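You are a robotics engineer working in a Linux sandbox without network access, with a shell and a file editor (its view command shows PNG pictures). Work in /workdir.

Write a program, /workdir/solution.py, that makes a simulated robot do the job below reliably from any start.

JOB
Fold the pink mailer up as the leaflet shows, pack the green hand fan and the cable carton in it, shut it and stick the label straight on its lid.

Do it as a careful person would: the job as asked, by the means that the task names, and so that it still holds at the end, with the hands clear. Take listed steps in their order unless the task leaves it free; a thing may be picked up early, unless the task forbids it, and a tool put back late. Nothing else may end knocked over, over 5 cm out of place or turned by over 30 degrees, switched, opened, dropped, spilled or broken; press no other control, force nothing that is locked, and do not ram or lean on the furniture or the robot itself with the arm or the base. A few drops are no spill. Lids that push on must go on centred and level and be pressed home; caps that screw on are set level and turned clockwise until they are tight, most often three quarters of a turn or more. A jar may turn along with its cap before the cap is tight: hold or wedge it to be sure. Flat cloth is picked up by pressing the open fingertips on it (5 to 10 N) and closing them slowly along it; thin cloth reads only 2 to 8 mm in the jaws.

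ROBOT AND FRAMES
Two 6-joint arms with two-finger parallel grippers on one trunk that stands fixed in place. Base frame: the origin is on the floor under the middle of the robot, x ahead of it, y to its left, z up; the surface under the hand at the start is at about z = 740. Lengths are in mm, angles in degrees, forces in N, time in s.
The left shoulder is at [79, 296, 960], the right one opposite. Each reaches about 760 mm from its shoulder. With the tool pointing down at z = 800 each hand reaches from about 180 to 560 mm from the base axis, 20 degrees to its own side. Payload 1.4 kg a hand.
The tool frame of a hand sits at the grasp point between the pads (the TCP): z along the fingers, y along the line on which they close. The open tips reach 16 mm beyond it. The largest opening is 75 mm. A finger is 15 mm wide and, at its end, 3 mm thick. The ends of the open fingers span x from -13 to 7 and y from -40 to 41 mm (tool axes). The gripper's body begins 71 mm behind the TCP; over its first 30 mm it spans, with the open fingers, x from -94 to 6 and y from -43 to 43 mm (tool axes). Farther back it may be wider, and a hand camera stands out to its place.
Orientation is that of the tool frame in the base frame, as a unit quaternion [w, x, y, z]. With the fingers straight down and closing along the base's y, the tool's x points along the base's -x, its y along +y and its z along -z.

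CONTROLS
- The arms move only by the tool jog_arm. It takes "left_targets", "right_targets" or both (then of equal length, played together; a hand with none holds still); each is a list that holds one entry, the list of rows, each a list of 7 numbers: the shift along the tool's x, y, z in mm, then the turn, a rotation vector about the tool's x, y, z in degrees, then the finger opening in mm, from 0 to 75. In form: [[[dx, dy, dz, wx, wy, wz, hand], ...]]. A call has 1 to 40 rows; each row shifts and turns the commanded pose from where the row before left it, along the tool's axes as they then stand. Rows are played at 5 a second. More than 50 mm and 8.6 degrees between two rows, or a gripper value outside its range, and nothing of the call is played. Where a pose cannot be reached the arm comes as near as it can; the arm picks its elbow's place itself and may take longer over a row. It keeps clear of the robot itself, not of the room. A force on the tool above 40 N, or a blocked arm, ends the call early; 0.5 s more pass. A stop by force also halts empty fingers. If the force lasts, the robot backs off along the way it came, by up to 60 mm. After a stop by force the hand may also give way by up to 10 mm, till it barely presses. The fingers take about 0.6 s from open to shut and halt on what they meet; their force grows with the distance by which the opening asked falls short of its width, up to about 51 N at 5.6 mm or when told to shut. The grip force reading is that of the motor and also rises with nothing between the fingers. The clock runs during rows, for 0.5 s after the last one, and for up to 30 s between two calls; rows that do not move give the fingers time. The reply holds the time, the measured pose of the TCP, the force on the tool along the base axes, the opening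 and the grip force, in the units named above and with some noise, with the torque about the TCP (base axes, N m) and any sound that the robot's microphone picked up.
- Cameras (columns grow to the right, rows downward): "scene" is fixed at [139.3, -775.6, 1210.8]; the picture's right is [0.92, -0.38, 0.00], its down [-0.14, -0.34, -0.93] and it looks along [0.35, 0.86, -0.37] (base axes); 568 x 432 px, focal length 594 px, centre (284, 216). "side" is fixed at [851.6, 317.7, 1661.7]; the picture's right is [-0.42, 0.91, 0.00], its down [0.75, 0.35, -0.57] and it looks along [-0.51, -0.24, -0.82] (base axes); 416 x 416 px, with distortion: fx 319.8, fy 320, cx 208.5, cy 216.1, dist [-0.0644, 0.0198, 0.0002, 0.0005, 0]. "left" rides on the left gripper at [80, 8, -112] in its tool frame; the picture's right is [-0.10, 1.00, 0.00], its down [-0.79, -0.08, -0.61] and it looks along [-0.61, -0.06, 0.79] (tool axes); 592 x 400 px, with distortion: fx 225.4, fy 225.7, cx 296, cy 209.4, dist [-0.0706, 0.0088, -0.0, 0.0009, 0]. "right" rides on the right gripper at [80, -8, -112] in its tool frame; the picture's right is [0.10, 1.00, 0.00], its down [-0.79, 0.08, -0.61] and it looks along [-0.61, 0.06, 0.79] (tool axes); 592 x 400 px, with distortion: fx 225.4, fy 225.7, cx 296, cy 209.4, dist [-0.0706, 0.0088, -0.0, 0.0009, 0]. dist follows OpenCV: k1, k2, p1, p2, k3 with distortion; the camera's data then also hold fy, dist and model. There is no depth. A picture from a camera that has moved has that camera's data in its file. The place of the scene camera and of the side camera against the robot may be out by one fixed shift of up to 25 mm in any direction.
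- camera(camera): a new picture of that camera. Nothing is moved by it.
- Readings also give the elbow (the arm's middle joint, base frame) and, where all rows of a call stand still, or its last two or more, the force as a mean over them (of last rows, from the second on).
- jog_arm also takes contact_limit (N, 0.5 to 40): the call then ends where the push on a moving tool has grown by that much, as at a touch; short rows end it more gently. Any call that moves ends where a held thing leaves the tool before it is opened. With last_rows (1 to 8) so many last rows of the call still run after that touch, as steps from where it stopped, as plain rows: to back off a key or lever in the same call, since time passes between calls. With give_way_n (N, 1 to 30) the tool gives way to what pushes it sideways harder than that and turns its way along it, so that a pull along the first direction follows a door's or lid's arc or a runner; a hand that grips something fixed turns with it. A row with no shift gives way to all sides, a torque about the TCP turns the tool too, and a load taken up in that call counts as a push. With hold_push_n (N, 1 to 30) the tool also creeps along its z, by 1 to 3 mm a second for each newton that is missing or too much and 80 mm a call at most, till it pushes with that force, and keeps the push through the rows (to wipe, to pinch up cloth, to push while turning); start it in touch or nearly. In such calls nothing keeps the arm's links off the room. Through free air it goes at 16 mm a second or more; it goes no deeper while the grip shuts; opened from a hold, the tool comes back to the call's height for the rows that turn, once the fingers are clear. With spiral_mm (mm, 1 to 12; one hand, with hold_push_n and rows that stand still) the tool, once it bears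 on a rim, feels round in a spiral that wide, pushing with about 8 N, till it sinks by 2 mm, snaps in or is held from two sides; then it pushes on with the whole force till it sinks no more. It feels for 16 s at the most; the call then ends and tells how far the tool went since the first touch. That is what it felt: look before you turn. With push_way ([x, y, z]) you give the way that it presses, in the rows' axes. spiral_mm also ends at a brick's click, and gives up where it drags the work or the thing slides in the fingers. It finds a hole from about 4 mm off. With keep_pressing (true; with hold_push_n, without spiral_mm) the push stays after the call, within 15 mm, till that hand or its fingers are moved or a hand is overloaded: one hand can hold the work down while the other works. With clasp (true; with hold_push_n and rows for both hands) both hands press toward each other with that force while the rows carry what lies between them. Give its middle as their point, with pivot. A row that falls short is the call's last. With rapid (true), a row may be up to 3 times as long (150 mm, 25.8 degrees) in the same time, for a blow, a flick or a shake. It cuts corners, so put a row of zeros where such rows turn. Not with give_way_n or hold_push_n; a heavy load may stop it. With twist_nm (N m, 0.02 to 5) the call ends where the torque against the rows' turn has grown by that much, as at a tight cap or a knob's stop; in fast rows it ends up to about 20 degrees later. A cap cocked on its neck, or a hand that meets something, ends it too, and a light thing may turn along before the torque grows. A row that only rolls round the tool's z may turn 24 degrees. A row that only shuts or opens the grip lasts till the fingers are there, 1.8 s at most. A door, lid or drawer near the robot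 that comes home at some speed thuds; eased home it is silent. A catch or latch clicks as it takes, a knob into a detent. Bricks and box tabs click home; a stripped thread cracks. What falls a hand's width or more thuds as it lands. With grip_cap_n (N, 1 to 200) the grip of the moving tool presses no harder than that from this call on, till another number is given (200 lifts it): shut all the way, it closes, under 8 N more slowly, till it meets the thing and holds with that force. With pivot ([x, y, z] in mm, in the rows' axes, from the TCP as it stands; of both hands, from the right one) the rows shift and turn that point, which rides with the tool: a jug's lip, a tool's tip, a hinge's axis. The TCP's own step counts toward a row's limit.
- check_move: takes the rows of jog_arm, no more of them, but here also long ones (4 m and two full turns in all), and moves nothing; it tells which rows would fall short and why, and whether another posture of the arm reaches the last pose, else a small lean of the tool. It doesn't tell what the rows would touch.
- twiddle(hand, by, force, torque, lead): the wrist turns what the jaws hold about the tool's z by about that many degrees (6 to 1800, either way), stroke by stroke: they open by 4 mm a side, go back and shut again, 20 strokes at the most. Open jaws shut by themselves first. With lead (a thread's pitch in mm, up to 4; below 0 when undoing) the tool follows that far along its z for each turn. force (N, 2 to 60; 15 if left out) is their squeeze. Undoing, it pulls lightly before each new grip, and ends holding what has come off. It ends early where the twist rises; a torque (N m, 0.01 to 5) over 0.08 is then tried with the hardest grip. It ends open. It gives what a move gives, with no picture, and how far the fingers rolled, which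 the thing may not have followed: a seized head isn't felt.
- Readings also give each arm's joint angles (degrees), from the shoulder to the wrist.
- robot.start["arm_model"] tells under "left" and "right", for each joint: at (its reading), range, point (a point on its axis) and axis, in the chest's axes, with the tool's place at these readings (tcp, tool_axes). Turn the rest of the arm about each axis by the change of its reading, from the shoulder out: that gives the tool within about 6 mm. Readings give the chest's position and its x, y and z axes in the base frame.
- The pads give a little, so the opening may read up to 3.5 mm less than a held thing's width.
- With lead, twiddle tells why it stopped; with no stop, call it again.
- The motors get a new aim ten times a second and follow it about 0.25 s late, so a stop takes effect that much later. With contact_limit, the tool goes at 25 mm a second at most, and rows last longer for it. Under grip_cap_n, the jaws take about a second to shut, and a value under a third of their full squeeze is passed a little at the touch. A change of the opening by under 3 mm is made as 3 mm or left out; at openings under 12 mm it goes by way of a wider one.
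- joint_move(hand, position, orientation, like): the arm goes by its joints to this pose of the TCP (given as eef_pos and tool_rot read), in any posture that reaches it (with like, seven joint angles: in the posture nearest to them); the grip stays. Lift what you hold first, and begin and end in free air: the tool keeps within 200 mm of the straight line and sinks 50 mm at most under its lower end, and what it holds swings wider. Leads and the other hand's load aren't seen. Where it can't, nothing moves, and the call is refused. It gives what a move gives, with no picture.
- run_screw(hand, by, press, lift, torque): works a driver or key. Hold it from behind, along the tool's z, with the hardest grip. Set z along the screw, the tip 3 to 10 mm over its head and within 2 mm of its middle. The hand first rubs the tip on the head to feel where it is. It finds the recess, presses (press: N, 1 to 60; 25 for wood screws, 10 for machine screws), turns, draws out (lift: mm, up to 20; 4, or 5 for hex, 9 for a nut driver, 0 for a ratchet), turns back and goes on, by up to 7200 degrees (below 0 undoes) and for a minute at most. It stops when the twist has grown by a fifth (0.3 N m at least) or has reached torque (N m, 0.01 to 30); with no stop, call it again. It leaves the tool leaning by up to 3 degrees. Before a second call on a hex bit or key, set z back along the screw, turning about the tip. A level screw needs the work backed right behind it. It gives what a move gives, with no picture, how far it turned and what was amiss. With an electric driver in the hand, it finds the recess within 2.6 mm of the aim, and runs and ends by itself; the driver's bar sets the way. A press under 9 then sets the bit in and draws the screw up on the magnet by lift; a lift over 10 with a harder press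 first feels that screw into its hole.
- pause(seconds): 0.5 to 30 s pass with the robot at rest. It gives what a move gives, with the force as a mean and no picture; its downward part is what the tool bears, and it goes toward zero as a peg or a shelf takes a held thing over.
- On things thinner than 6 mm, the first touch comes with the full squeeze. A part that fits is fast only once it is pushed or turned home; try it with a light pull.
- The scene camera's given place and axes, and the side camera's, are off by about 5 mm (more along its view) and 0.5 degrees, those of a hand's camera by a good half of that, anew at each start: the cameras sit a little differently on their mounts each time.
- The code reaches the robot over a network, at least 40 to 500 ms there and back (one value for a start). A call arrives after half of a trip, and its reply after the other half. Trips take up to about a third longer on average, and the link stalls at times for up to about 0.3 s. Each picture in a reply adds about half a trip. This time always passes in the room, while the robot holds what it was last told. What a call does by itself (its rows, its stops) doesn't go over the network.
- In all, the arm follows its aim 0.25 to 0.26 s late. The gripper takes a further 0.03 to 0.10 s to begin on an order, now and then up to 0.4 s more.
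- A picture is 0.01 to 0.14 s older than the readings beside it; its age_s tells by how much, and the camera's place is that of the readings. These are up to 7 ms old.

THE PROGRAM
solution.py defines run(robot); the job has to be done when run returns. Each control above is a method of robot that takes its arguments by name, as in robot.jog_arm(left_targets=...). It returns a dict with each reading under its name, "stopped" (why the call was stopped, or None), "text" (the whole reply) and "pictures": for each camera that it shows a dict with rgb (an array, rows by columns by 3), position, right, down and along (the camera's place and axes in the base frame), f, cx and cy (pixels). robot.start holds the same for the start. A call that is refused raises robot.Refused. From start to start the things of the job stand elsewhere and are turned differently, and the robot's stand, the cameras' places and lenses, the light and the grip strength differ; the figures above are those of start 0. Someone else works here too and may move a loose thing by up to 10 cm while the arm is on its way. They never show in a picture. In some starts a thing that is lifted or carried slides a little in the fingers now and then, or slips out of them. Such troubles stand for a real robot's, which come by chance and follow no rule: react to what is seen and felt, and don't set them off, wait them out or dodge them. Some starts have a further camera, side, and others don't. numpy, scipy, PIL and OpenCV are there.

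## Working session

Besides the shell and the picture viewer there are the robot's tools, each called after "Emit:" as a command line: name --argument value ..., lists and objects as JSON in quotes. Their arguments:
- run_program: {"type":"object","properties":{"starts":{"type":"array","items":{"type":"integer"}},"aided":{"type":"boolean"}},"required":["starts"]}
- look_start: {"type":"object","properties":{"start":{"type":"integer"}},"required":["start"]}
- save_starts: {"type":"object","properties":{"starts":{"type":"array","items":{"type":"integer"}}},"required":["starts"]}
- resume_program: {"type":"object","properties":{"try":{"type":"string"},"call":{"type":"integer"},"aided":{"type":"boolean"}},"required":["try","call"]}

Start 0 reads:
time_s: 0.0
left_eef_pos: [321.4, 229.6, 998.7]
left_tool_rot: [0.0, 0.0, 1.0, -0.002]
left_ft_force: [0.5, 0.8, -0.6]
left_wrist_torque: [-0.01, 0.0, 0.02]
left_width: 74.9
left_grasp_force: 0.0
left_joint angles: [12.9, 9.1, 0.0, 90.5, 80.3, 89.9, 12.9]
left_elbow: [120.1, 286.0, 1221.0]
right_eef_pos: [265.7, -51.6, 954.2]
right_tool_rot: [-0.006, -0.002, 1.0, -0.01]
right_ft_force: [-0.4, -0.1, -0.4]
right_wrist_torque: [0.0, 0.0, 0.05]
right_width: 74.9
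right_grasp_force: 0.0
right_joint angles: [45.0, 19.1, 0.0, 88.3, 73.9, 90.3, 44.7]
right_elbow: [135.0, -225.2, 1210.0]
chest position: [-0.0, -0.0, 960.0]
chest axes: [[1.0, -0.0002, 0.0], [0.0002, 1.0, 0.0], [0.0, 0.0, 1.0]]
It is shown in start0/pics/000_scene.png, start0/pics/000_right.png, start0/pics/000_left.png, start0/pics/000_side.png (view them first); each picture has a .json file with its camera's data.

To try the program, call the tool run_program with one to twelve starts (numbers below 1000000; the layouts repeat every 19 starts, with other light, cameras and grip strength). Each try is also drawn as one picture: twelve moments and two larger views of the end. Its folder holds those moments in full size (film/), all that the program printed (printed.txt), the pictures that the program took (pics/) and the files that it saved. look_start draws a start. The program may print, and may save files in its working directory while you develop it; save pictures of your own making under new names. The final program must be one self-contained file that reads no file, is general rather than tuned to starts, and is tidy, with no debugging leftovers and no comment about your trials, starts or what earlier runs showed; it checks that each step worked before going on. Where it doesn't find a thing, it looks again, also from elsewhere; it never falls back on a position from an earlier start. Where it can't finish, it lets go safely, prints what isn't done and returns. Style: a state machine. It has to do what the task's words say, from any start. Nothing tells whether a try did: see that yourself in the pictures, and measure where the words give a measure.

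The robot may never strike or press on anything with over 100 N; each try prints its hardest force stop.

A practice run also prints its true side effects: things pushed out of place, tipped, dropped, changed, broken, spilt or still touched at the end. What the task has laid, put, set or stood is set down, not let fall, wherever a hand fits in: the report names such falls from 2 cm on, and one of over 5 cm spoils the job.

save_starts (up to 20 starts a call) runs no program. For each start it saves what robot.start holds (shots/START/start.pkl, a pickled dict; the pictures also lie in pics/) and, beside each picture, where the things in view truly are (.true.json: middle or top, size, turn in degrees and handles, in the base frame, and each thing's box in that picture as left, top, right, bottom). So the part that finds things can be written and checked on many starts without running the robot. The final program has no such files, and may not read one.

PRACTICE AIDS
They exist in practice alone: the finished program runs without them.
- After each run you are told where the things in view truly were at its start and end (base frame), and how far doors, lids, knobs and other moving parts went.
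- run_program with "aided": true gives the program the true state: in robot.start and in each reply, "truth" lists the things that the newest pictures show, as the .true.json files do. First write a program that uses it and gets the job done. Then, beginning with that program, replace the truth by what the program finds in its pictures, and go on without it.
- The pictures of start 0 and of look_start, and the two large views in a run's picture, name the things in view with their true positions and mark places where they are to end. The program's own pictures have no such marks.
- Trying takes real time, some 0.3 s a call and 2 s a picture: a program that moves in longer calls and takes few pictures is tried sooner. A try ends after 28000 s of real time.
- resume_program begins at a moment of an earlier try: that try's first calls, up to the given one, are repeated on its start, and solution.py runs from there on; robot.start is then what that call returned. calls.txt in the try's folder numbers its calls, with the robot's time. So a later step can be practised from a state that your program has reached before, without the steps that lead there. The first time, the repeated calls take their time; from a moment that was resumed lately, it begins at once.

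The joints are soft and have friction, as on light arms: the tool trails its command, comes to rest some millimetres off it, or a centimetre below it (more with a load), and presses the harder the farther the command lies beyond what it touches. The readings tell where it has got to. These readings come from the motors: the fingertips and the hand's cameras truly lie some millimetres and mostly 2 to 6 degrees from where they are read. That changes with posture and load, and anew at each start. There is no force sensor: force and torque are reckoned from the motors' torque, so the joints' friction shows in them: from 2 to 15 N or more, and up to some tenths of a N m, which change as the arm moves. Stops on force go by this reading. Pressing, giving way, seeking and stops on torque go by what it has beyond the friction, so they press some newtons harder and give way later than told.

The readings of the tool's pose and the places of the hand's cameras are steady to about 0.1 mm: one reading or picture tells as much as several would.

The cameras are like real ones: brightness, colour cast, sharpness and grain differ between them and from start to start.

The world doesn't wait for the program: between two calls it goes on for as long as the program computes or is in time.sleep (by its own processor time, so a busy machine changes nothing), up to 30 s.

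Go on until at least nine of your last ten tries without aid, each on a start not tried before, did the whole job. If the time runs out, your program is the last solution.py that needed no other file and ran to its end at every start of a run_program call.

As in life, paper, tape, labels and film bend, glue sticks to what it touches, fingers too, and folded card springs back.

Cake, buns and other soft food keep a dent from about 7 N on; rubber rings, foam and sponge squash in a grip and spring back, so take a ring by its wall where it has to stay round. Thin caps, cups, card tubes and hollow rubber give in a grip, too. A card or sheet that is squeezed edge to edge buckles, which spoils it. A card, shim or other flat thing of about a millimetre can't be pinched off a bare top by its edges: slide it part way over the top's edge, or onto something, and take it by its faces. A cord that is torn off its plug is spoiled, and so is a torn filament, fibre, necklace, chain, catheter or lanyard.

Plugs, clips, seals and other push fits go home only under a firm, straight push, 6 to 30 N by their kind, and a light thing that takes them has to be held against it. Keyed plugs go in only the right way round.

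```bash
cd /workdir; ls -laR . | head -50; cat start0/pics/*.json; nproc; free -g; python3 -V
```

```text
.:
total 16
drwxr-xr-x  4 agent agent 4096 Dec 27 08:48 .
drwxr-xr-x 22 root  root  4096 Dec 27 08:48 ..
drwxr-xr-x  2 agent agent 4096 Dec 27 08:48 pics
drwxr-xr-x  3 agent agent 4096 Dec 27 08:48 start0

./pics:
total 8
drwxr-xr-x 2 agent agent 4096 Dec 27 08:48 .
drwxr-xr-x 4 agent agent 4096 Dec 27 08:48 ..

./start0:
total 12
drwxr-xr-x 3 agent agent 4096 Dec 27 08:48 .
drwxr-xr-x 4 agent agent 4096 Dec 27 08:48 ..
drwxr-xr-x 2 agent agent 4096 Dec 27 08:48 pics

./start0/pics:
total 1364
drwxr-xr-x 2 agent agent   4096 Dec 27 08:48 .
drwxr-xr-x 3 agent agent   4096 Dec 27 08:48 ..
-rw-r--r-- 1 agent agent    273 Jan  1  1970 000_left.json
-rw-r--r-- 1 agent agent 305850 Jan  1  1970 000_left.png
-rw-r--r-- 1 agent agent    271 Jan  1  1970 000_right.json
-rw-r--r-- 1 agent agent 360975 Jan  1  1970 000_right.png
-rw-r--r-- 1 agent agent    196 Jan  1  1970 000_scene.json
-rw-r--r-- 1 agent agent 419670 Jan  1  1970 000_scene.png
-rw-r--r-- 1 agent agent    274 Jan  1  1970 000_side.json
-rw-r--r-- 1 agent agent 276443 Jan  1  1970 000_side.png
{"position": [241.5, 238.0, 1110.3], "right": [0.0974, 0.9953, -0.0028], "down": [0.787, -0.0753, 0.6123], "along": [0.6092, -0.0618, -0.7906], "f": 225.4, "cx": 296.0, "cy": 209.4, "fy": 225.7, "dist": [-0.0706, 0.0088, -0.0, 0.0009, 0], "model": "radial", "age_s": 0.039}{"position": [186.6, -57.8, 1066.3], "right": [-0.1019, 0.9946, -0.0181], "down": [0.7943, 0.0924, 0.6005], "along": [0.599, 0.0468, -0.7995], "f": 225.4, "cx": 296.0, "cy": 209.4, "fy": 225.7, "dist": [-0.0706, 0.0088, -0.0, 0.0009, 0], "model": "radial", "age_s": 0.05}{"position": [139.3, -775.6, 1210.8], "right": [0.9248, -0.3803, 0.0], "down": [-0.1391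, -0.3382, -0.9307], "along": [0.354, 0.8608, -0.3657], "f": 593.5, "cx": 284.0, "cy": 216.0, "age_s": 0.087}{"position": [851.6, 317.7, 1661.7], "right": [-0.4248, 0.9053, 0.0], "down": [0.7461, 0.3501, -0.5664], "along": [-0.5128, -0.2406, -0.8241], "f": 319.8, "cx": 208.5, "cy": 216.1, "fy": 320.0, "dist": [-0.0644, 0.0198, 0.0002, 0.0005, 0], "model": "radial", "age_s": 0.106}2
               total        used        free      shared  buff/cache   available
Mem:               3           0           3           0           0           3
Swap:              0           0           0
Python 3.13.15
```

View /workdir/start0/pics/000_scene.png

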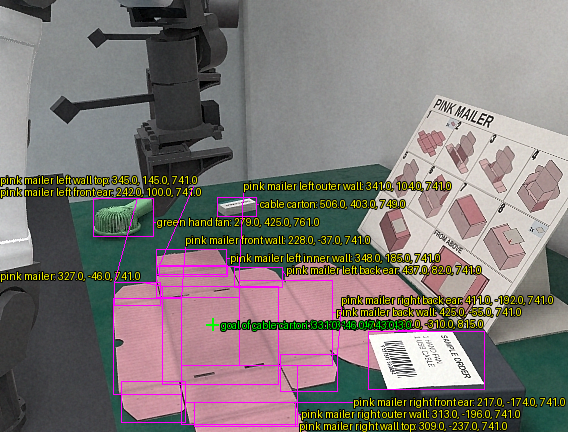

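View /workdir/start0/pics/000_right.png

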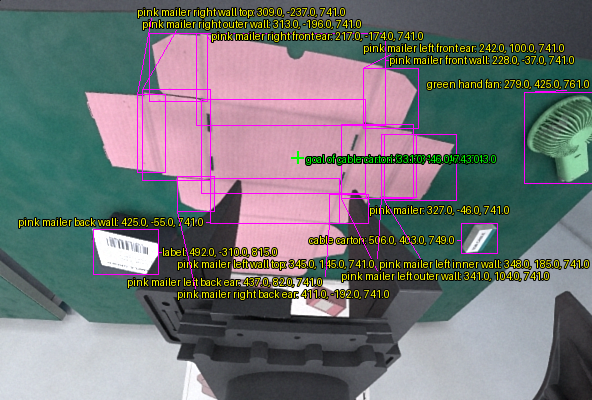

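View /workdir/start0/pics/000_left.png

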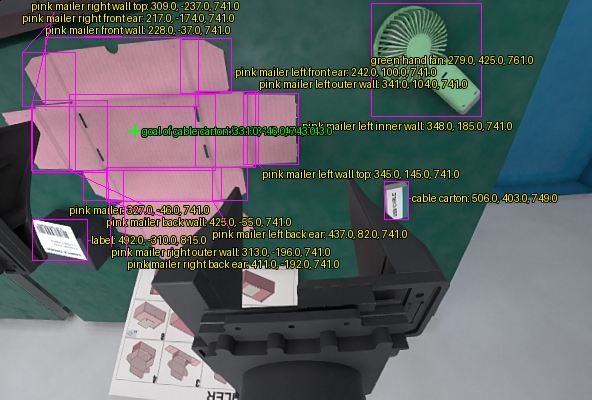

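View /workdir/start0/pics/000_side.png

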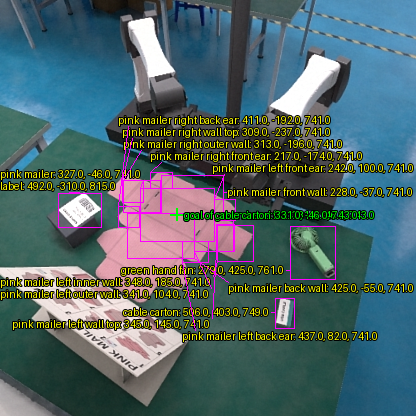

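Emit:
save_starts --starts '[0,1,2,3,4,5,6,7,8,9,10,11,12,13,14,15,16,17,18]'

```text
shots/0: start.pkl, pics/000_scene.true.json, pics/000_right.true.json, pics/000_left.true.json, pics/000_side.true.json
shots/1: start.pkl, pics/000_scene.true.json, pics/000_right.true.json, pics/000_left.true.json, pics/000_side.true.json
shots/2: start.pkl, pics/000_scene.true.json, pics/000_right.true.json, pics/000_left.true.json, pics/000_side.true.json
shots/3: start.pkl, pics/000_scene.true.json, pics/000_right.true.json, pics/000_left.true.json, pics/000_side.true.json
shots/4: start.pkl, pics/000_scene.true.json, pics/000_right.true.json, pics/000_left.true.json, pics/000_side.true.json
shots/5: start.pkl, pics/000_scene.true.json, pics/000_right.true.json, pics/000_left.true.json, pics/000_side.true.json
shots/6: start.pkl, pics/000_scene.true.json, pics/000_right.true.json, pics/000_left.true.json, pics/000_side.true.json
shots/7: start.pkl, pics/000_scene.true.json, pics/000_right.true.json, pics/000_left.true.json, pics/000_side.true.json
shots/8: start.pkl, pics/000_scene.true.json, pics/000_right.true.json, pics/000_left.true.json, pics/000_side.true.json
shots/9: start.pkl, pics/000_scene.true.json, pics/000_right.true.json, pics/000_left.true.json, pics/000_side.true.json
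shots/10: start.pkl, pics/000_scene.true.json, pics/000_right.true.json, pics/000_left.true.json, pics/000_side.true.json
shots/11: start.pkl, pics/000_scene.true.json, pics/000_right.true.json, pics/000_left.true.json, pics/000_side.true.json
shots/12: start.pkl, pics/000_scene.true.json, pics/000_right.true.json, pics/000_left.true.json, pics/000_side.true.json
shots/13: start.pkl, pics/000_scene.true.json, pics/000_right.true.json, pics/000_left.true.json, pics/000_side.true.json
shots/14: start.pkl, pics/000_scene.true.json, pics/000_right.true.json, pics/000_left.true.json, pics/000_side.true.json
shots/15: start.pkl, pics/000_scene.true.json, pics/000_right.true.json, pics/000_left.true.json, pics/000_side.true.json
shots/16: start.pkl, pics/000_scene.true.json, pics/000_right.true.json, pics/000_left.true.json, pics/000_side.true.json
shots/17: start.pkl, pics/000_scene.true.json, pics/000_right.true.json, pics/000_left.true.json, pics/000_side.true.json
shots/18: start.pkl, pics/000_scene.true.json, pics/000_right.true.json, pics/000_left.true.json, pics/000_side.true.json
```

```bash
cd /workdir; ls -R shots | head -40; for f in shots/0/pics/*.true.json; do echo $f; cat $f; echo; done
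```

```text
shots:
0
1
10
11
12
13
14
15
16
17
18
2
3
4
5
6
7
8
9

shots/0:
pics
start.pkl

shots/0/pics:
000_left.json
000_left.png
000_left.true.json
000_right.json
000_right.png
000_right.true.json
000_scene.json
000_scene.png
000_scene.true.json
000_side.json
000_side.png
000_side.true.json

shots/1:
shots/0/pics/000_left.true.json
{"time_s": 0.0, "things": [{"name": "pink mailer", "centre": [327.0, -46.0, 741.0], "size": [226.0, 123.0, 3.0], "yaw": -95.0, "tilt": 0, "foot_top_z": [740.0, 743.0], "box": [69, 94, 215, 170]}, {"name": "green hand fan", "centre": [279.0, 425.0, 761.0], "size": [92.0, 189.0, 42.0], "yaw": 143.0, "tilt": 4, "foot_top_z": [733.0, 789.0], "handles": [[301.0, 454.0, 756.0]], "box": [371, 3, 481, 116]}, {"name": "pink mailer inside", "top": [331.0, -46.0, 743.0], "size": [182.0, 96.0], "yaw": -95.0}, {"name": "cable carton", "centre": [506.0, 403.0, 749.0], "size": [75.0, 40.0, 18.0], "yaw": -171.0, "tilt": 0, "foot_top_z": [740.0, 758.0], "box": [384, 181, 408, 219]}, {"name": "label", "centre": [492.0, -310.0, 815.0], "size": [100.0, 100.0, 0.0], "yaw": -108.0, "tilt": 0, "foot_top_z": [814.0, 816.0], "box": [32, 219, 87, 260]}, {"name": "pink mailer front wall", "centre": [228.0, -37.0, 741.0], "moves": "turns", "axis": [0.09, 1.0, 0.0], "pivot": [265.0, -40.0, 741.0], "now": 0.0, "shut_open": [90.0, 0.0], "box": [45, 37, 198, 106]}, {"name": "pink mailer left front ear", "centre": [242.0, 100.0, 741.0], "handles": [[248.0, 121.0, 741.0]], "moves": "turns", "axis": [1.0, -0.09, 0.0], "pivot": [238.0, 73.0, 741.0], "now": -0.0, "shut_open": [90.0, 0.0], "box": [180, 38, 231, 93]}, {"name": "pink mailer right front ear", "centre": [217.0, -174.0, 741.0], "handles": [[219.0, -196.0, 741.0]], "moves": "turns", "axis": [-1.0, 0.09, 0.0], "pivot":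 [217.0, -146.0, 741.0], "now": -0.0, "shut_open": [90.0, 0.0], "box": [22, 52, 75, 106]}, {"name": "pink mailer left inner wall", "centre": [348.0, 185.0, 741.0], "handles": [[351.0, 214.0, 741.0]], "moves": "turns", "axis": [1.0, -0.09, 0.0], "pivot": [345.0, 148.0, 741.0], "now": 0.0, "shut_open": [90.0, 0.0], "box": [247, 93, 298, 164]}, {"name": "pink mailer left outer wall", "centre": [341.0, 104.0, 741.0], "moves": "turns", "axis": [1.0, -0.09, 0.0], "pivot": [337.0, 67.0, 741.0], "now": 0.0, "shut_open": [90.0, 0.0], "box": [195, 91, 255, 167]}, {"name": "pink mailer back wall", "centre": [425.0, -55.0, 741.0], "moves": "turns", "axis": [-0.09, -1.0, 0.0], "pivot": [388.0, -52.0, 741.0], "now": -0.0, "shut_open": [90.0, 0.0], "box": [106, 167, 221, 201]}, {"name": "pink mailer right outer wall", "centre": [313.0, -196.0, 741.0], "moves": "turns", "axis": [-1.0, 0.09, 0.0], "pivot": [316.0, -159.0, 741.0], "now": -0.0, "shut_open": [90.0, 0.0], "box": [32, 100, 107, 172]}, {"name": "pink mailer left wall top", "centre": [345.0, 145.0, 741.0], "moves": "turns", "axis": [1.0, -0.09, 0.0], "pivot": [344.0, 141.0, 741.0], "now": 0.0, "shut_open": [90.0, 0.0], "box": [243, 94, 258, 164]}, {"name": "pink mailer right wall top", "centre": [309.0, -237.0, 741.0], "moves": "turns", "axis": [-1.0, 0.09, 0.0], "pivot": [309.0, -234.0, 741.0], "now": 0.0, "shut_open": [90.0, 0.0], "box": [31, 106, 75, 170]}, {"name": "pink mailer left back ear", "centre": [437.0, 82.0, 741.0], "handles": [[435.0, 104.0, 741.0]], "moves": "turns", "axis": [1.0, -0.09, 0.0], "pivot": [436.0, 54.0, 741.0], "now": 0.0, "shut_open": [90.0, 0.0], "box": [212, 167, 247, 200]}, {"name": "pink mailer right back ear", "centre": [411.0, -192.0, 741.0], "handles": [[405.0, -213.0, 741.0]], "moves": "turns",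 "axis": [-1.0, 0.09, 0.0], "pivot": [416.0, -165.0, 741.0], "now": 0.0, "shut_open": [90.0, 0.0], "box": [83, 170, 123, 200]}]}
shots/0/pics/000_right.true.json
{"time_s": 0.0, "things": [{"name": "pink mailer", "centre": [327.0, -46.0, 741.0], "size": [226.0, 123.0, 3.0], "yaw": -95.0, "tilt": 0, "foot_top_z": [740.0, 743.0], "box": [201, 99, 365, 193]}, {"name": "green hand fan", "centre": [279.0, 425.0, 761.0], "size": [92.0, 189.0, 42.0], "yaw": 143.0, "tilt": 4, "foot_top_z": [733.0, 789.0], "handles": [[301.0, 454.0, 756.0]], "box": [524, 92, 609, 183]}, {"name": "pink mailer inside", "top": [331.0, -46.0, 743.0], "size": [182.0, 96.0], "yaw": -95.0}, {"name": "cable carton", "centre": [506.0, 403.0, 749.0], "size": [75.0, 40.0, 18.0], "yaw": -171.0, "tilt": 0, "foot_top_z": [740.0, 758.0], "box": [461, 223, 497, 253]}, {"name": "label", "centre": [492.0, -310.0, 815.0], "size": [100.0, 100.0, 0.0], "yaw": -108.0, "tilt": 0, "foot_top_z": [814.0, 816.0], "box": [93, 229, 158, 274]}, {"name": "pink mailer front wall", "centre": [228.0, -37.0, 741.0], "moves": "turns", "axis": [0.09, 1.0, 0.0], "pivot": [265.0, -40.0, 741.0], "now": 0.0, "shut_open": [90.0, 0.0], "box": [196, 33, 385, 125]}, {"name": "pink mailer left front ear", "centre": [242.0, 100.0, 741.0], "handles": [[248.0, 121.0, 741.0]], "moves": "turns", "axis": [1.0, -0.09, 0.0], "pivot": [238.0, 73.0, 741.0], "now": -0.0, "shut_open": [90.0, 0.0], "box": [363, 68, 418, 128]}, {"name": "pink mailer right front ear", "centre": [217.0, -174.0, 741.0], "handles": [[219.0, -196.0, 741.0]], "moves": "turns", "axis": [-1.0, 0.09, 0.0], "pivot": [217.0, -146.0, 741.0], "now": -0.0, "shut_open": [90.0, 0.0], "box": [149, 33, 207, 101]}, {"name": "pink mailer left inner wall", "centre": [348.0, 185.0, 741.0], "handles":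 [[351.0, 214.0, 741.0]], "moves": "turns", "axis": [1.0, -0.09, 0.0], "pivot": [345.0, 148.0, 741.0], "now": 0.0, "shut_open": [90.0, 0.0], "box": [384, 134, 456, 200]}, {"name": "pink mailer left outer wall", "centre": [341.0, 104.0, 741.0], "moves": "turns", "axis": [1.0, -0.09, 0.0], "pivot": [337.0, 67.0, 741.0], "now": 0.0, "shut_open": [90.0, 0.0], "box": [341, 124, 413, 198]}, {"name": "pink mailer back wall", "centre": [425.0, -55.0, 741.0], "moves": "turns", "axis": [-0.09, -1.0, 0.0], "pivot": [388.0, -52.0, 741.0], "now": -0.0, "shut_open": [90.0, 0.0], "box": [210, 178, 339, 223]}, {"name": "pink mailer right outer wall", "centre": [313.0, -196.0, 741.0], "moves": "turns", "axis": [-1.0, 0.09, 0.0], "pivot": [316.0, -159.0, 741.0], "now": -0.0, "shut_open": [90.0, 0.0], "box": [142, 89, 210, 180]}, {"name": "pink mailer left wall top", "centre": [345.0, 145.0, 741.0], "moves": "turns", "axis": [1.0, -0.09, 0.0], "pivot": [344.0, 141.0, 741.0], "now": 0.0, "shut_open": [90.0, 0.0], "box": [381, 134, 416, 197]}, {"name": "pink mailer right wall top", "centre": [309.0, -237.0, 741.0], "moves": "turns", "axis": [-1.0, 0.09, 0.0], "pivot": [309.0, -234.0, 741.0], "now": 0.0, "shut_open": [90.0, 0.0], "box": [137, 94, 165, 172]}, {"name": "pink mailer left back ear", "centre": [437.0, 82.0, 741.0], "handles": [[435.0, 104.0, 741.0]], "moves": "turns", "axis": [1.0, -0.09, 0.0], "pivot": [436.0, 54.0, 741.0], "now": 0.0, "shut_open": [90.0, 0.0], "box": [329, 194, 368, 223]}, {"name": "pink mailer right back ear", "centre": [411.0, -192.0, 741.0], "handles": [[405.0, -213.0, 741.0]], "moves": "turns", "axis": [-1.0, 0.09, 0.0], "pivot": [416.0, -165.0, 741.0], "now": 0.0, "shut_open": [90.0, 0.0], "box": [177, 176, 214, 211]}]}
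shots/0/pics/000_scene.true.json
{"time_s": 0.0, "things": [{"name": "pink mailer", "centre": [327.0, -46.0, 741.0], "size": [226.0, 123.0, 3.0], "yaw": -95.0, "tilt": 0, "foot_top_z": [740.0, 743.0], "box": [162, 286, 278, 384]}, {"name": "green hand fan", "centre": [279.0, 425.0, 761.0], "size": [92.0, 189.0, 42.0], "yaw": 143.0, "tilt": 4, "foot_top_z": [733.0, 789.0], "handles": [[301.0, 454.0, 756.0]], "box": [93, 198, 153, 236]}, {"name": "pink mailer inside", "top": [331.0, -46.0, 743.0], "size": [182.0, 96.0], "yaw": -95.0}, {"name": "cable carton", "centre": [506.0, 403.0, 749.0], "size": [75.0, 40.0, 18.0], "yaw": -171.0, "tilt": 0, "foot_top_z": [740.0, 758.0], "box": [217, 197, 256, 216]}, {"name": "label", "centre": [492.0, -310.0, 815.0], "size": [100.0, 100.0, 0.0], "yaw": -108.0, "tilt": 0, "foot_top_z": [814.0, 816.0], "box": [368, 331, 484, 389]}, {"name": "pink mailer front wall", "centre": [228.0, -37.0, 741.0], "moves": "turns", "axis": [0.09, 1.0, 0.0], "pivot": [265.0, -40.0, 741.0], "now": 0.0, "shut_open": [90.0, 0.0], "box": [113, 298, 181, 394]}, {"name": "pink mailer left front ear", "centre": [242.0, 100.0, 741.0], "handles": [[248.0, 121.0, 741.0]], "moves": "turns", "axis": [1.0, -0.09, 0.0], "pivot": [238.0, 73.0, 741.0], "now": -0.0, "shut_open": [90.0, 0.0], "box": [114, 282, 160, 305]}, {"name": "pink mailer right front ear", "centre": [217.0, -174.0, 741.0], "handles": [[219.0, -196.0, 741.0]], "moves": "turns", "axis": [-1.0, 0.09, 0.0], "pivot": [217.0, -146.0, 741.0], "now": -0.0, "shut_open": [90.0, 0.0], "box": [121, 381, 185, 422]}, {"name": "pink mailer left inner wall", "centre": [348.0, 185.0, 741.0], "handles": [[351.0, 214.0, 741.0]], "moves": "turns", "axis": [1.0, -0.09, 0.0], "pivot": [345.0, 148.0, 741.0], "now": 0.0, "shut_open":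 [90.0, 0.0], "box": [156, 249, 226, 274]}, {"name": "pink mailer left outer wall", "centre": [341.0, 104.0, 741.0], "moves": "turns", "axis": [1.0, -0.09, 0.0], "pivot": [337.0, 67.0, 741.0], "now": 0.0, "shut_open": [90.0, 0.0], "box": [156, 266, 239, 297]}, {"name": "pink mailer back wall", "centre": [425.0, -55.0, 741.0], "moves": "turns", "axis": [-0.09, -1.0, 0.0], "pivot": [388.0, -52.0, 741.0], "now": -0.0, "shut_open": [90.0, 0.0], "box": [239, 280, 332, 365]}, {"name": "pink mailer right outer wall", "centre": [313.0, -196.0, 741.0], "moves": "turns", "axis": [-1.0, 0.09, 0.0], "pivot": [316.0, -159.0, 741.0], "now": -0.0, "shut_open": [90.0, 0.0], "box": [181, 365, 297, 424]}, {"name": "pink mailer left wall top", "centre": [345.0, 145.0, 741.0], "moves": "turns", "axis": [1.0, -0.09, 0.0], "pivot": [344.0, 141.0, 741.0], "now": 0.0, "shut_open": [90.0, 0.0], "box": [159, 265, 227, 276]}, {"name": "pink mailer right wall top", "centre": [309.0, -237.0, 741.0], "moves": "turns", "axis": [-1.0, 0.09, 0.0], "pivot": [309.0, -234.0, 741.0], "now": 0.0, "shut_open": [90.0, 0.0], "box": [194, 402, 295, 426]}, {"name": "pink mailer left back ear", "centre": [437.0, 82.0, 741.0], "handles": [[435.0, 104.0, 741.0]], "moves": "turns", "axis": [1.0, -0.09, 0.0], "pivot": [436.0, 54.0, 741.0], "now": 0.0, "shut_open": [90.0, 0.0], "box": [234, 267, 282, 287]}, {"name": "pink mailer right back ear", "centre": [411.0, -192.0, 741.0], "handles": [[405.0, -213.0, 741.0]], "moves": "turns", "axis": [-1.0, 0.09, 0.0], "pivot": [416.0, -165.0, 741.0], "now": 0.0, "shut_open": [90.0, 0.0], "box": [280, 354, 337, 391]}]}
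shots/0/pics/000_side.true.json
{"time_s": 0.0, "things": [{"name": "pink mailer", "centre": [327.0, -46.0, 741.0], "size": [226.0, 123.0, 3.0], "yaw": -95.0, "tilt": 0, "foot_top_z": [740.0, 743.0], "box": [140, 188, 214, 241]}, {"name": "green hand fan", "centre": [279.0, 425.0, 761.0], "size": [92.0, 189.0, 42.0], "yaw": 143.0, "tilt": 4, "foot_top_z": [733.0, 789.0], "handles": [[301.0, 454.0, 756.0]], "box": [290, 226, 335, 279]}, {"name": "pink mailer inside", "top": [331.0, -46.0, 743.0], "size": [182.0, 96.0], "yaw": -95.0}, {"name": "cable carton", "centre": [506.0, 403.0, 749.0], "size": [75.0, 40.0, 18.0], "yaw": -171.0, "tilt": 0, "foot_top_z": [740.0, 758.0], "box": [275, 298, 294, 328]}, {"name": "label", "centre": [492.0, -310.0, 815.0], "size": [100.0, 100.0, 0.0], "yaw": -108.0, "tilt": 0, "foot_top_z": [814.0, 816.0], "box": [58, 193, 101, 227]}, {"name": "pink mailer front wall", "centre": [228.0, -37.0, 741.0], "moves": "turns", "axis": [0.09, 1.0, 0.0], "pivot": [265.0, -40.0, 741.0], "now": 0.0, "shut_open": [90.0, 0.0], "box": [161, 175, 223, 213]}, {"name": "pink mailer left front ear", "centre": [242.0, 100.0, 741.0], "handles": [[248.0, 121.0, 741.0]], "moves": "turns", "axis": [1.0, -0.09, 0.0], "pivot": [238.0, 73.0, 741.0], "now": -0.0, "shut_open": [90.0, 0.0], "box": [214, 199, 235, 220]}, {"name": "pink mailer right front ear", "centre": [217.0, -174.0, 741.0], "handles": [[219.0, -196.0, 741.0]], "moves": "turns", "axis": [-1.0, 0.09, 0.0], "pivot": [217.0, -146.0, 741.0], "now": -0.0, "shut_open": [90.0, 0.0], "box": [150, 172, 172, 188]}, {"name": "pink mailer left inner wall", "centre": [348.0, 185.0, 741.0], "handles": [[351.0, 214.0, 741.0]], "moves": "turns", "axis": [1.0, -0.09, 0.0], "pivot": [345.0, 148.0, 741.0], "now": 0.0, "shut_open":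 [90.0, 0.0], "box": [217, 225, 253, 261]}, {"name": "pink mailer left outer wall", "centre": [341.0, 104.0, 741.0], "moves": "turns", "axis": [1.0, -0.09, 0.0], "pivot": [337.0, 67.0, 741.0], "now": 0.0, "shut_open": [90.0, 0.0], "box": [194, 214, 233, 251]}, {"name": "pink mailer back wall", "centre": [425.0, -55.0, 741.0], "moves": "turns", "axis": [-0.09, -1.0, 0.0], "pivot": [388.0, -52.0, 741.0], "now": -0.0, "shut_open": [90.0, 0.0], "box": [127, 213, 194, 258]}, {"name": "pink mailer right outer wall", "centre": [313.0, -196.0, 741.0], "moves": "turns", "axis": [-1.0, 0.09, 0.0], "pivot": [316.0, -159.0, 741.0], "now": -0.0, "shut_open": [90.0, 0.0], "box": [123, 180, 160, 212]}, {"name": "pink mailer left wall top", "centre": [345.0, 145.0, 741.0], "moves": "turns", "axis": [1.0, -0.09, 0.0], "pivot": [344.0, 141.0, 741.0], "now": 0.0, "shut_open": [90.0, 0.0], "box": [216, 224, 234, 251]}, {"name": "pink mailer right wall top", "centre": [309.0, -237.0, 741.0], "moves": "turns", "axis": [-1.0, 0.09, 0.0], "pivot": [309.0, -234.0, 741.0], "now": 0.0, "shut_open": [90.0, 0.0], "box": [122, 180, 143, 202]}, {"name": "pink mailer left back ear", "centre": [437.0, 82.0, 741.0], "handles": [[435.0, 104.0, 741.0]], "moves": "turns", "axis": [1.0, -0.09, 0.0], "pivot": [436.0, 54.0, 741.0], "now": 0.0, "shut_open": [90.0, 0.0], "box": [182, 241, 208, 262]}, {"name": "pink mailer right back ear", "centre": [411.0, -192.0, 741.0], "handles": [[405.0, -213.0, 741.0]], "moves": "turns", "axis": [-1.0, 0.09, 0.0], "pivot": [416.0, -165.0, 741.0], "now": 0.0, "shut_open": [90.0, 0.0], "box": [118, 206, 139, 227]}]}
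```

```bash
cd /workdir; mkdir -p tmp; cat > tmp/summ.py <<'E'
import json,glob,pickle
import numpy as np
from PIL import Image
for s in range(19):
    th={}
    for f in glob.glob(f'shots/{s}/pics/*.true.json'):
        for t in json.load(open(f))['things']: th[t['name']]=t
    st=pickle.load(open(f'shots/{s}/start.pkl','rb'))
    print('==',s, st['left_eef_pos'],st['right_eef_pos'],st['chest position'], np.round(st['chest axes'][0],3), np.round(st['pictures']['scene']['position']))
    for n in th:
        t=th[n]
        if 'moves' not in t: print('   ',n,t.get('centre',t.get('top')),t['size'],t['yaw'],t.get('handles',''))
print(st.keys()); print(st['text']); print(st['arm_model'])
print(st['pictures']['left'].keys())
for cam in ['scene','side','left','right']:
    ims=[Image.open(f'shots/{s}/pics/000_{cam}.png') for s in range(19)]
    print(cam,[i.size for i in ims])
E
python3 tmp/summ.py
```

```text
== 0 [321.4, 229.6, 998.7] [265.7, -51.6, 954.2] [-0.0, -0.0, 960.0] [ 1. -0.  0.] [ 139. -776. 1211.]
    pink mailer [327.0, -46.0, 741.0] [226.0, 123.0, 3.0] -95.0 
    green hand fan [279.0, 425.0, 761.0] [92.0, 189.0, 42.0] 143.0 [[301.0, 454.0, 756.0]]
    pink mailer inside [331.0, -46.0, 743.0] [182.0, 96.0] -95.0 
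    cable carton [506.0, 403.0, 749.0] [75.0, 40.0, 18.0] -171.0 
    label [492.0, -310.0, 815.0] [100.0, 100.0, 0.0] -108.0 
== 1 [309.5, 128.8, 954.7] [304.6, -137.5, 976.9] [0.1, -0.0, 960.1] [ 1. -0.  0.] [ 355.  904. 1093.]
    pink mailer [367.0, -78.0, 741.0] [226.0, 123.0, 3.0] -92.0 
    green hand fan [505.0, 377.0, 761.0] [92.0, 189.0, 42.0] -164.0 [[495.0, 412.0, 756.0]]
    pink mailer inside [371.0, -78.0, 743.0] [182.0, 96.0] -92.0 
    cable carton [360.0, 300.0, 749.0] [75.0, 40.0, 18.0] 2.0 
    label [452.0, -356.0, 815.0] [100.0, 100.0, 0.0] -101.0 
== 2 [329.8, 219.6, 954.9] [262.4, -75.4, 981.1] [0.1, 0.2, 960.0] [ 1. -0.  0.] [ 356. -873. 1188.]
    pink mailer [318.0, -10.0, 741.0] [226.0, 123.0, 3.0] -92.0 
    green hand fan [248.0, 391.0, 761.0] [92.0, 189.0, 42.0] -166.0 [[239.0, 426.0, 756.0]]
    pink mailer inside [322.0, -10.0, 743.0] [182.0, 96.0] -92.0 
    cable carton [532.0, 304.0, 749.0] [75.0, 40.0, 18.0] -173.0 
    label [503.0, -377.0, 815.0] [100.0, 100.0, 0.0] -97.0 
== 3 [288.7, 168.4, 993.7] [267.9, -48.5, 954.1] [0.1, -0.1, 960.0] [1. 0. 0.] [ 203. -882. 1073.]
    pink mailer [410.0, 41.0, 742.0] [226.0, 123.0, 3.0] -82.0 
    green hand fan [330.0, 285.0, 764.0] [92.0, 189.0, 42.0] -86.0 [[293.0, 282.0, 758.0]]
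    pink mailer inside [414.0, 42.0, 743.0] [182.0, 96.0] -82.0 
    cable carton [520.0, 351.0, 749.0] [75.0, 40.0, 18.0] -24.0 
    label [479.0, -373.0, 815.0] [100.0, 100.0, 0.0] -54.0 
== 4 [297.9, 150.3, 1022.3] [259.3, -464.7, 1010.5] [0.0, -0.0, 960.2] [ 1. -0.  0.] [  -3.  782. 1258.]
    pink mailer [395.0, -92.0, 741.0] [226.0, 123.0, 3.0] -120.0 
    green hand fan [449.0, 422.0, 761.0] [92.0, 189.0, 42.0] -127.0 [[420.0, 444.0, 756.0]]
    pink mailer inside [399.0, -94.0, 743.0] [182.0, 96.0] -120.0 
    cable carton [436.0, 246.0, 749.0] [75.0, 40.0, 18.0] -107.0 
    label [497.0, -419.0, 815.0] [100.0, 100.0, 0.0] -99.0 
    label feeder [529.0, -424.0, 777.0] [120.0, 118.0, 75.0] -99.0 
== 5 [259.2, 464.2, 1006.8] [355.9, -169.8, 954.5] [0.0, 0.0, 960.1] [ 1. -0.  0.] [   73. -1148.  1179.]
    pink mailer [414.0, -67.0, 741.0] [226.0, 123.0, 3.0] -100.0 
    green hand fan [458.0, 382.0, 761.0] [92.0, 189.0, 42.0] 167.0 [[466.0, 417.0, 756.0]]
    pink mailer inside [418.0, -68.0, 743.0] [182.0, 96.0] -100.0 
    cable carton [573.0, 234.0, 749.0] [75.0, 40.0, 18.0] 67.0 
    label [588.0, -370.0, 815.0] [100.0, 100.0, 0.0] -75.0 
== 6 [328.3, 523.5, 954.8] [307.2, -131.5, 955.1] [-0.1, -0.0, 959.9] [ 1. -0.  0.] [  173. -1134.  1434.]
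    pink mailer [430.0, -28.0, 741.0] [226.0, 123.0, 3.0] -84.0 
    green hand fan [728.0, 237.0, 761.0] [92.0, 189.0, 42.0] 166.0 [[737.0, 273.0, 756.0]]
    pink mailer inside [434.0, -28.0, 743.0] [182.0, 96.0] -84.0 
    cable carton [593.0, 243.0, 749.0] [75.0, 40.0, 18.0] -65.0 
    label [632.0, -412.0, 815.0] [100.0, 100.0, 0.0] -70.0 
== 7 [296.8, 409.4, 988.0] [376.9, -249.8, 954.1] [0.1, -0.1, 960.2] [ 1. -0.  0.] [  99. -860. 1183.]
    pink mailer [357.0, -175.0, 741.0] [226.0, 123.0, 3.0] -103.0 
    green hand fan [465.0, 271.0, 761.0] [92.0, 189.0, 42.0] 48.0 [[491.0, 247.0, 756.0]]
    pink mailer inside [361.0, -176.0, 743.0] [182.0, 96.0] -103.0 
    cable carton [546.0, 35.0, 749.0] [75.0, 40.0, 18.0] 129.0 
    label [486.0, -446.0, 815.0] [100.0, 100.0, 0.0] -113.0 
    label feeder [516.0, -459.0, 777.0] [120.0, 118.0, 75.0] -113.0 
== 8 [335.4, 208.9, 981.8] [269.4, -48.3, 980.9] [0.1, -0.1, 960.0] [ 1. -0.  0.] [ 256.  945. 1120.]
    pink mailer [316.0, 0.0, 741.0] [226.0, 123.0, 3.0] -79.0 
    green hand fan [347.0, 365.0, 761.0] [92.0, 189.0, 42.0] -149.0 [[328.0, 397.0, 756.0]]
    pink mailer inside [320.0, 1.0, 743.0] [182.0, 96.0] -79.0 
    cable carton [561.0, 283.0, 749.0] [75.0, 40.0, 18.0] -143.0 
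    label [605.0, -279.0, 815.0] [100.0, 100.0, 0.0] -115.0 
== 9 [339.5, 196.8, 955.3] [310.0, -122.4, 954.7] [-0.0, -0.2, 960.0] [ 1. -0.  0.] [ 125. -818. 1305.]
    pink mailer [251.0, -68.0, 741.0] [226.0, 123.0, 3.0] -90.0 
    green hand fan [313.0, 449.0, 761.0] [92.0, 189.0, 42.0] -39.0 [[290.0, 421.0, 756.0]]
    pink mailer inside [255.0, -68.0, 743.0] [182.0, 96.0] -90.0 
    cable carton [358.0, 255.0, 749.0] [75.0, 40.0, 18.0] -149.0 
    label [498.0, -370.0, 815.0] [100.0, 100.0, 0.0] -63.0 
== 10 [311.4, 118.1, 955.2] [292.9, -160.4, 1010.9] [-0.1, 0.1, 960.0] [ 1. -0.  0.] [  532. -1279.  1318.]
    pink mailer [442.0, -86.0, 741.0] [226.0, 123.0, 3.0] -122.0 
    green hand fan [428.0, 334.0, 761.0] [92.0, 189.0, 42.0] 174.0 [[432.0, 370.0, 756.0]]
    pink mailer inside [445.0, -88.0, 743.0] [182.0, 96.0] -122.0 
    cable carton [733.0, 152.0, 749.0] [75.0, 40.0, 18.0] -118.0 
    label [629.0, -447.0, 815.0] [100.0, 100.0, 0.0] -70.0 
== 11 [354.8, 173.3, 954.7] [310.7, -115.0, 955.3] [0.0, 0.1, 960.1] [ 1. -0.  0.] [ 262. -914. 1186.]
    pink mailer [301.0, -20.0, 741.0] [226.0, 123.0, 3.0] -79.0 
    green hand fan [408.0, 396.0, 761.0] [92.0, 189.0, 42.0] -162.0 [[397.0, 430.0, 756.0]]
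    pink mailer inside [305.0, -19.0, 743.0] [182.0, 96.0] -79.0 
    cable carton [619.0, 236.0, 749.0] [75.0, 40.0, 18.0] 30.0 
    label [469.0, -449.0, 815.0] [100.0, 100.0, 0.0] -67.0 
== 12 [261.1, 79.8, 1001.6] [331.9, -214.9, 954.9] [0.0, -0.0, 960.0] [ 1. -0.  0.] [ 240.  887. 1260.]
    pink mailer [358.0, -121.0, 741.0] [226.0, 123.0, 3.0] -89.0 
    green hand fan [324.0, 396.0, 761.0] [92.0, 189.0, 42.0] -133.0 [[298.0, 421.0, 756.0]]
    pink mailer inside [362.0, -121.0, 743.0] [182.0, 96.0] -89.0 
    cable carton [487.0, 158.0, 749.0] [75.0, 40.0, 18.0] 4.0 
    label [503.0, -381.0, 815.0] [100.0, 100.0, 0.0] -66.0 
== 13 [271.5, 35.6, 955.8] [348.1, -184.3, 954.4] [0.0, -0.0, 960.0] [ 1. -0.  0.] [ 151.  818. 1102.]
    pink mailer [306.0, -161.0, 741.0] [226.0, 123.0, 3.0] -113.0 
    green hand fan [311.0, 274.0, 761.0] [92.0, 189.0, 42.0] -21.0 [[297.0, 240.0, 756.0]]
    pink mailer inside [310.0, -162.0, 743.0] [182.0, 96.0] -113.0 
    cable carton [471.0, 235.0, 749.0] [75.0, 40.0, 18.0] 108.0 
    label [493.0, -437.0, 815.0] [100.0, 100.0, 0.0] -105.0 
== 14 [337.4, 247.6, 954.4] [364.3, -468.4, 952.9] [-0.1, 0.0, 959.9] [ 1. -0.  0.] [ 742. -826. 1153.]
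    pink mailer [351.0, 18.0, 741.0] [226.0, 123.0, 3.0] -56.0 
    green hand fan [257.0, 363.0, 761.0] [92.0, 189.0, 42.0] 169.0 [[264.0, 399.0, 756.0]]
    pink mailer inside [355.0, 20.0, 743.0] [182.0, 96.0] -56.0 
    cable carton [427.0, 356.0, 749.0] [75.0, 40.0, 18.0] 126.0 
    label [546.0, -324.0, 815.0] [100.0, 100.0, 0.0] -67.0 
    label feeder [577.0, -311.0, 777.0] [120.0, 118.0, 75.0] -67.0 
== 15 [321.2, 86.8, 955.6] [333.9, -210.6, 991.5] [0.2, -0.1, 960.1] [ 1. -0.  0.] [ -147. -1160.  1158.]
    pink mailer [427.0, -104.0, 741.0] [226.0, 123.0, 3.0] -97.0 
    green hand fan [533.0, 200.0, 761.0] [92.0, 189.0, 42.0] -5.0 [[530.0, 163.0, 757.0]]
    pink mailer inside [431.0, -105.0, 743.0] [182.0, 96.0] -97.0 
    cable carton [346.0, 206.0, 749.0] [75.0, 40.0, 18.0] -7.0 
    label [650.0, -397.0, 815.0] [100.0, 100.0, 0.0] -119.0 
== 16 [280.8, 437.1, 954.0] [378.3, -229.9, 953.9] [0.1, 0.1, 960.1] [ 1. -0.  0.] [  188. -1672.  1228.]
    pink mailer [319.0, -138.0, 741.0] [226.0, 123.0, 3.0] -101.0 
    green hand fan [451.0, 196.0, 761.0] [92.0, 189.0, 42.0] -20.0 [[438.0, 162.0, 757.0]]
    pink mailer inside [323.0, -139.0, 743.0] [182.0, 96.0] -101.0 
    cable carton [315.0, 374.0, 749.0] [75.0, 40.0, 18.0] -121.0 
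    label [441.0, -435.0, 815.0] [100.0, 100.0, 0.0] -107.0 
    label feeder [473.0, -445.0, 777.0] [120.0, 118.0, 75.0] -107.0 
== 17 [374.7, 297.6, 954.6] [299.0, -396.3, 951.2] [-0.1, -0.1, 959.8] [ 1. -0.  0.] [  65.  882. 1119.]
    pink mailer [369.0, 75.0, 741.0] [226.0, 123.0, 3.0] -88.0 
    green hand fan [432.0, 439.0, 761.0] [92.0, 189.0, 42.0] -150.0 [[413.0, 471.0, 756.0]]
    pink mailer inside [373.0, 76.0, 743.0] [182.0, 96.0] -88.0 
    cable carton [605.0, 401.0, 749.0] [75.0, 40.0, 18.0] -83.0 
    label [514.0, -243.0, 815.0] [100.0, 100.0, 0.0] -90.0 
    label feeder [547.0, -243.0, 777.0] [120.0, 118.0, 75.0] -90.0 
== 18 [325.1, 222.9, 954.5] [266.2, -60.7, 954.4] [-0.0, -0.1, 960.0] [ 1. -0.  0.] [ 176. -746. 1158.]
    pink mailer [307.0, 45.0, 741.0] [226.0, 123.0, 3.0] -85.0 
    green hand fan [309.0, 414.0, 761.0] [92.0, 189.0, 42.0] -179.0 [[308.0, 451.0, 756.0]]
    pink mailer inside [311.0, 46.0, 743.0] [182.0, 96.0] -85.0 
    cable carton [580.0, 373.0, 749.0] [75.0, 40.0, 18.0] 159.0 
    label [508.0, -278.0, 815.0] [100.0, 100.0, 0.0] -109.0 
dict_keys(['stopped', 'text', 'time_s', 'left_eef_pos', 'left_tool_rot', 'left_ft_force', 'left_wrist_torque', 'left_width', 'left_grasp_force', 'left_joint angles', 'left_elbow', 'right_eef_pos', 'right_tool_rot', 'right_ft_force', 'right_wrist_torque', 'right_width', 'right_grasp_force', 'right_joint angles', 'right_elbow', 'chest position', 'chest axes', 'pictures', 'arm_model'])
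time_s: 0.0
left_eef_pos: [325.1, 222.9, 954.5]
left_tool_rot: [-0.002, 0.0, 1.0, -0.002]
left_ft_force: [0.3, 0.3, 0.6]
left_wrist_torque: [0.01, -0.05, -0.04]
left_width: 75.0
left_grasp_force: 0.1
left_joint angles: [13.8, 10.5, 0.0, 98.9, 70.7, 89.7, 13.9]
left_elbow: [125.9, 284.0, 1220.2]
right_eef_pos: [266.2, -60.7, 954.4]
right_tool_rot: [0.0, -0.002, 1.0, -0.002]
right_ft_force: [-0.1, -0.6, -0.6]
right_wrist_torque: [0.03, 0.0, 0.03]
right_width: 75.0
right_grasp_force: 0.0
right_joint angles: [43.8, 16.6, 0.0, 91.4, 72.1, 90.2, 43.6]
right_elbow: [129.0, -234.1, 1213.0]
chest position: [-0.0, -0.1, 960.0]
chest axes: [[1.0, -0.0002, 0.0], [0.0002, 1.0, 0.0], [0.0, 0.0, 1.0]]
{'left': {'at': [13.83, 10.54, 0.0, 98.92, 70.7, 89.71, 13.88], 'range': [[-148.0, 173.0], [-88.0, 118.0], [0.0, 0.0], [2.0, 175.0], [-88.0, 88.0], [2.0, 178.0], [-118.0, 118.0]], 'point': [[60.0, 300.0, -40.9], [79.4, 295.2, 0.0], [79.4, 295.2, 0.0], [126.3, 283.6, 259.5], [370.0, 223.7, 234.5], [408.2, 214.3, 160.4], [369.7, 223.6, 125.2]], 'axis': [[0.0, 0.0, -1.0], [0.239, 0.971, 0.0], [0.0, 0.0, 0.0], [0.239, 0.971, 0.0], [0.239, 0.971, 0.0], [0.971, -0.239, -0.0028], [0.0039, 0.0043, 1.0]], 'slides': [False, False, False, False, False, False, False], 'tcp': [325.2, 223.0, -5.6], 'tool_axes': [[-1.0, -0.0009, 0.0039], [-0.0009, 1.0, -0.0043], [-0.0039, -0.0043, -1.0]]}, 'right': {'at': [43.79, 16.55, 0.0, 91.4, 72.15, 90.15, 43.6], 'range': [[-148.0, 173.0], [-88.0, 118.0], [0.0, 0.0], [2.0, 175.0], [-88.0, 88.0], [2.0, 178.0], [-118.0, 118.0]], 'point': [[60.0, -300.0, -40.9], [74.4, -286.1, 0.0], [74.4, -286.1, 0.0], [128.7, -234.1, 253.1], [310.3, -60.0, 234.6], [338.7, -32.8, 160.5], [310.3, -60.2, 125.3]], 'axis': [[0.0, 0.0, 1.0], [-0.6921, 0.7218, 0.0], [0.0, 0.0, 0.0], [-0.6921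, 0.7218, 0.0], [-0.6921, 0.7218, 0.0], [-0.7218, -0.6921, 0.0018], [0.0006, -0.0032, -1.0]], 'slides': [False, False, False, False, False, False, False], 'tcp': [266.3, -60.8, -5.7], 'tool_axes': [[-1.0, -0.0033, -0.0006], [-0.0033, 1.0, -0.0032], [0.0006, -0.0032, -1.0]]}}
dict_keys(['position', 'right', 'down', 'along', 'f', 'cx', 'cy', 'fy', 'dist', 'model', 'age_s', 'rgb'])
scene [(568, 432), (568, 432), (568, 432), (568, 432), (568, 432), (568, 432), (568, 432), (568, 432), (568, 432), (568, 432), (568, 432), (568, 432), (568, 432), (568, 432), (568, 432), (568, 432), (568, 432), (568, 432), (568, 432)]
side [(416, 416), (416, 416), (416, 416), (416, 416), (416, 416), (416, 416), (416, 416), (416, 416), (416, 416), (416, 416), (416, 416), (416, 416), (416, 416), (416, 416), (416, 416), (416, 416), (416, 416), (416, 416), (416, 416)]
left [(592, 400), (592, 400), (592, 400), (592, 400), (592, 400), (592, 400), (592, 400), (592, 400), (592, 400), (592, 400), (592, 400), (592, 400), (592, 400), (592, 400), (592, 400), (592, 400), (592, 400), (592, 400), (592, 400)]
right [(592, 400), (592, 400), (592, 400), (592, 400), (592, 400), (592, 400), (592, 400), (592, 400), (592, 400), (592, 400), (592, 400), (592, 400), (592, 400), (592, 400), (592, 400), (592, 400), (592, 400), (592, 400), (592, 400)]
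```

```bash
cd /workdir; python3 -c "
from PIL import Image
im=Image.open('shots/0/pics/000_scene.png'); im.resize((im.width*2,im.height*2),Image.LANCZOS).save('tmp/a.png')
im.crop((350,85,568,345)).resize((218*5,260*5),Image.LANCZOS).save('tmp/b.png')
"; pip list 2>/dev/null
```

```text
(no output)
```

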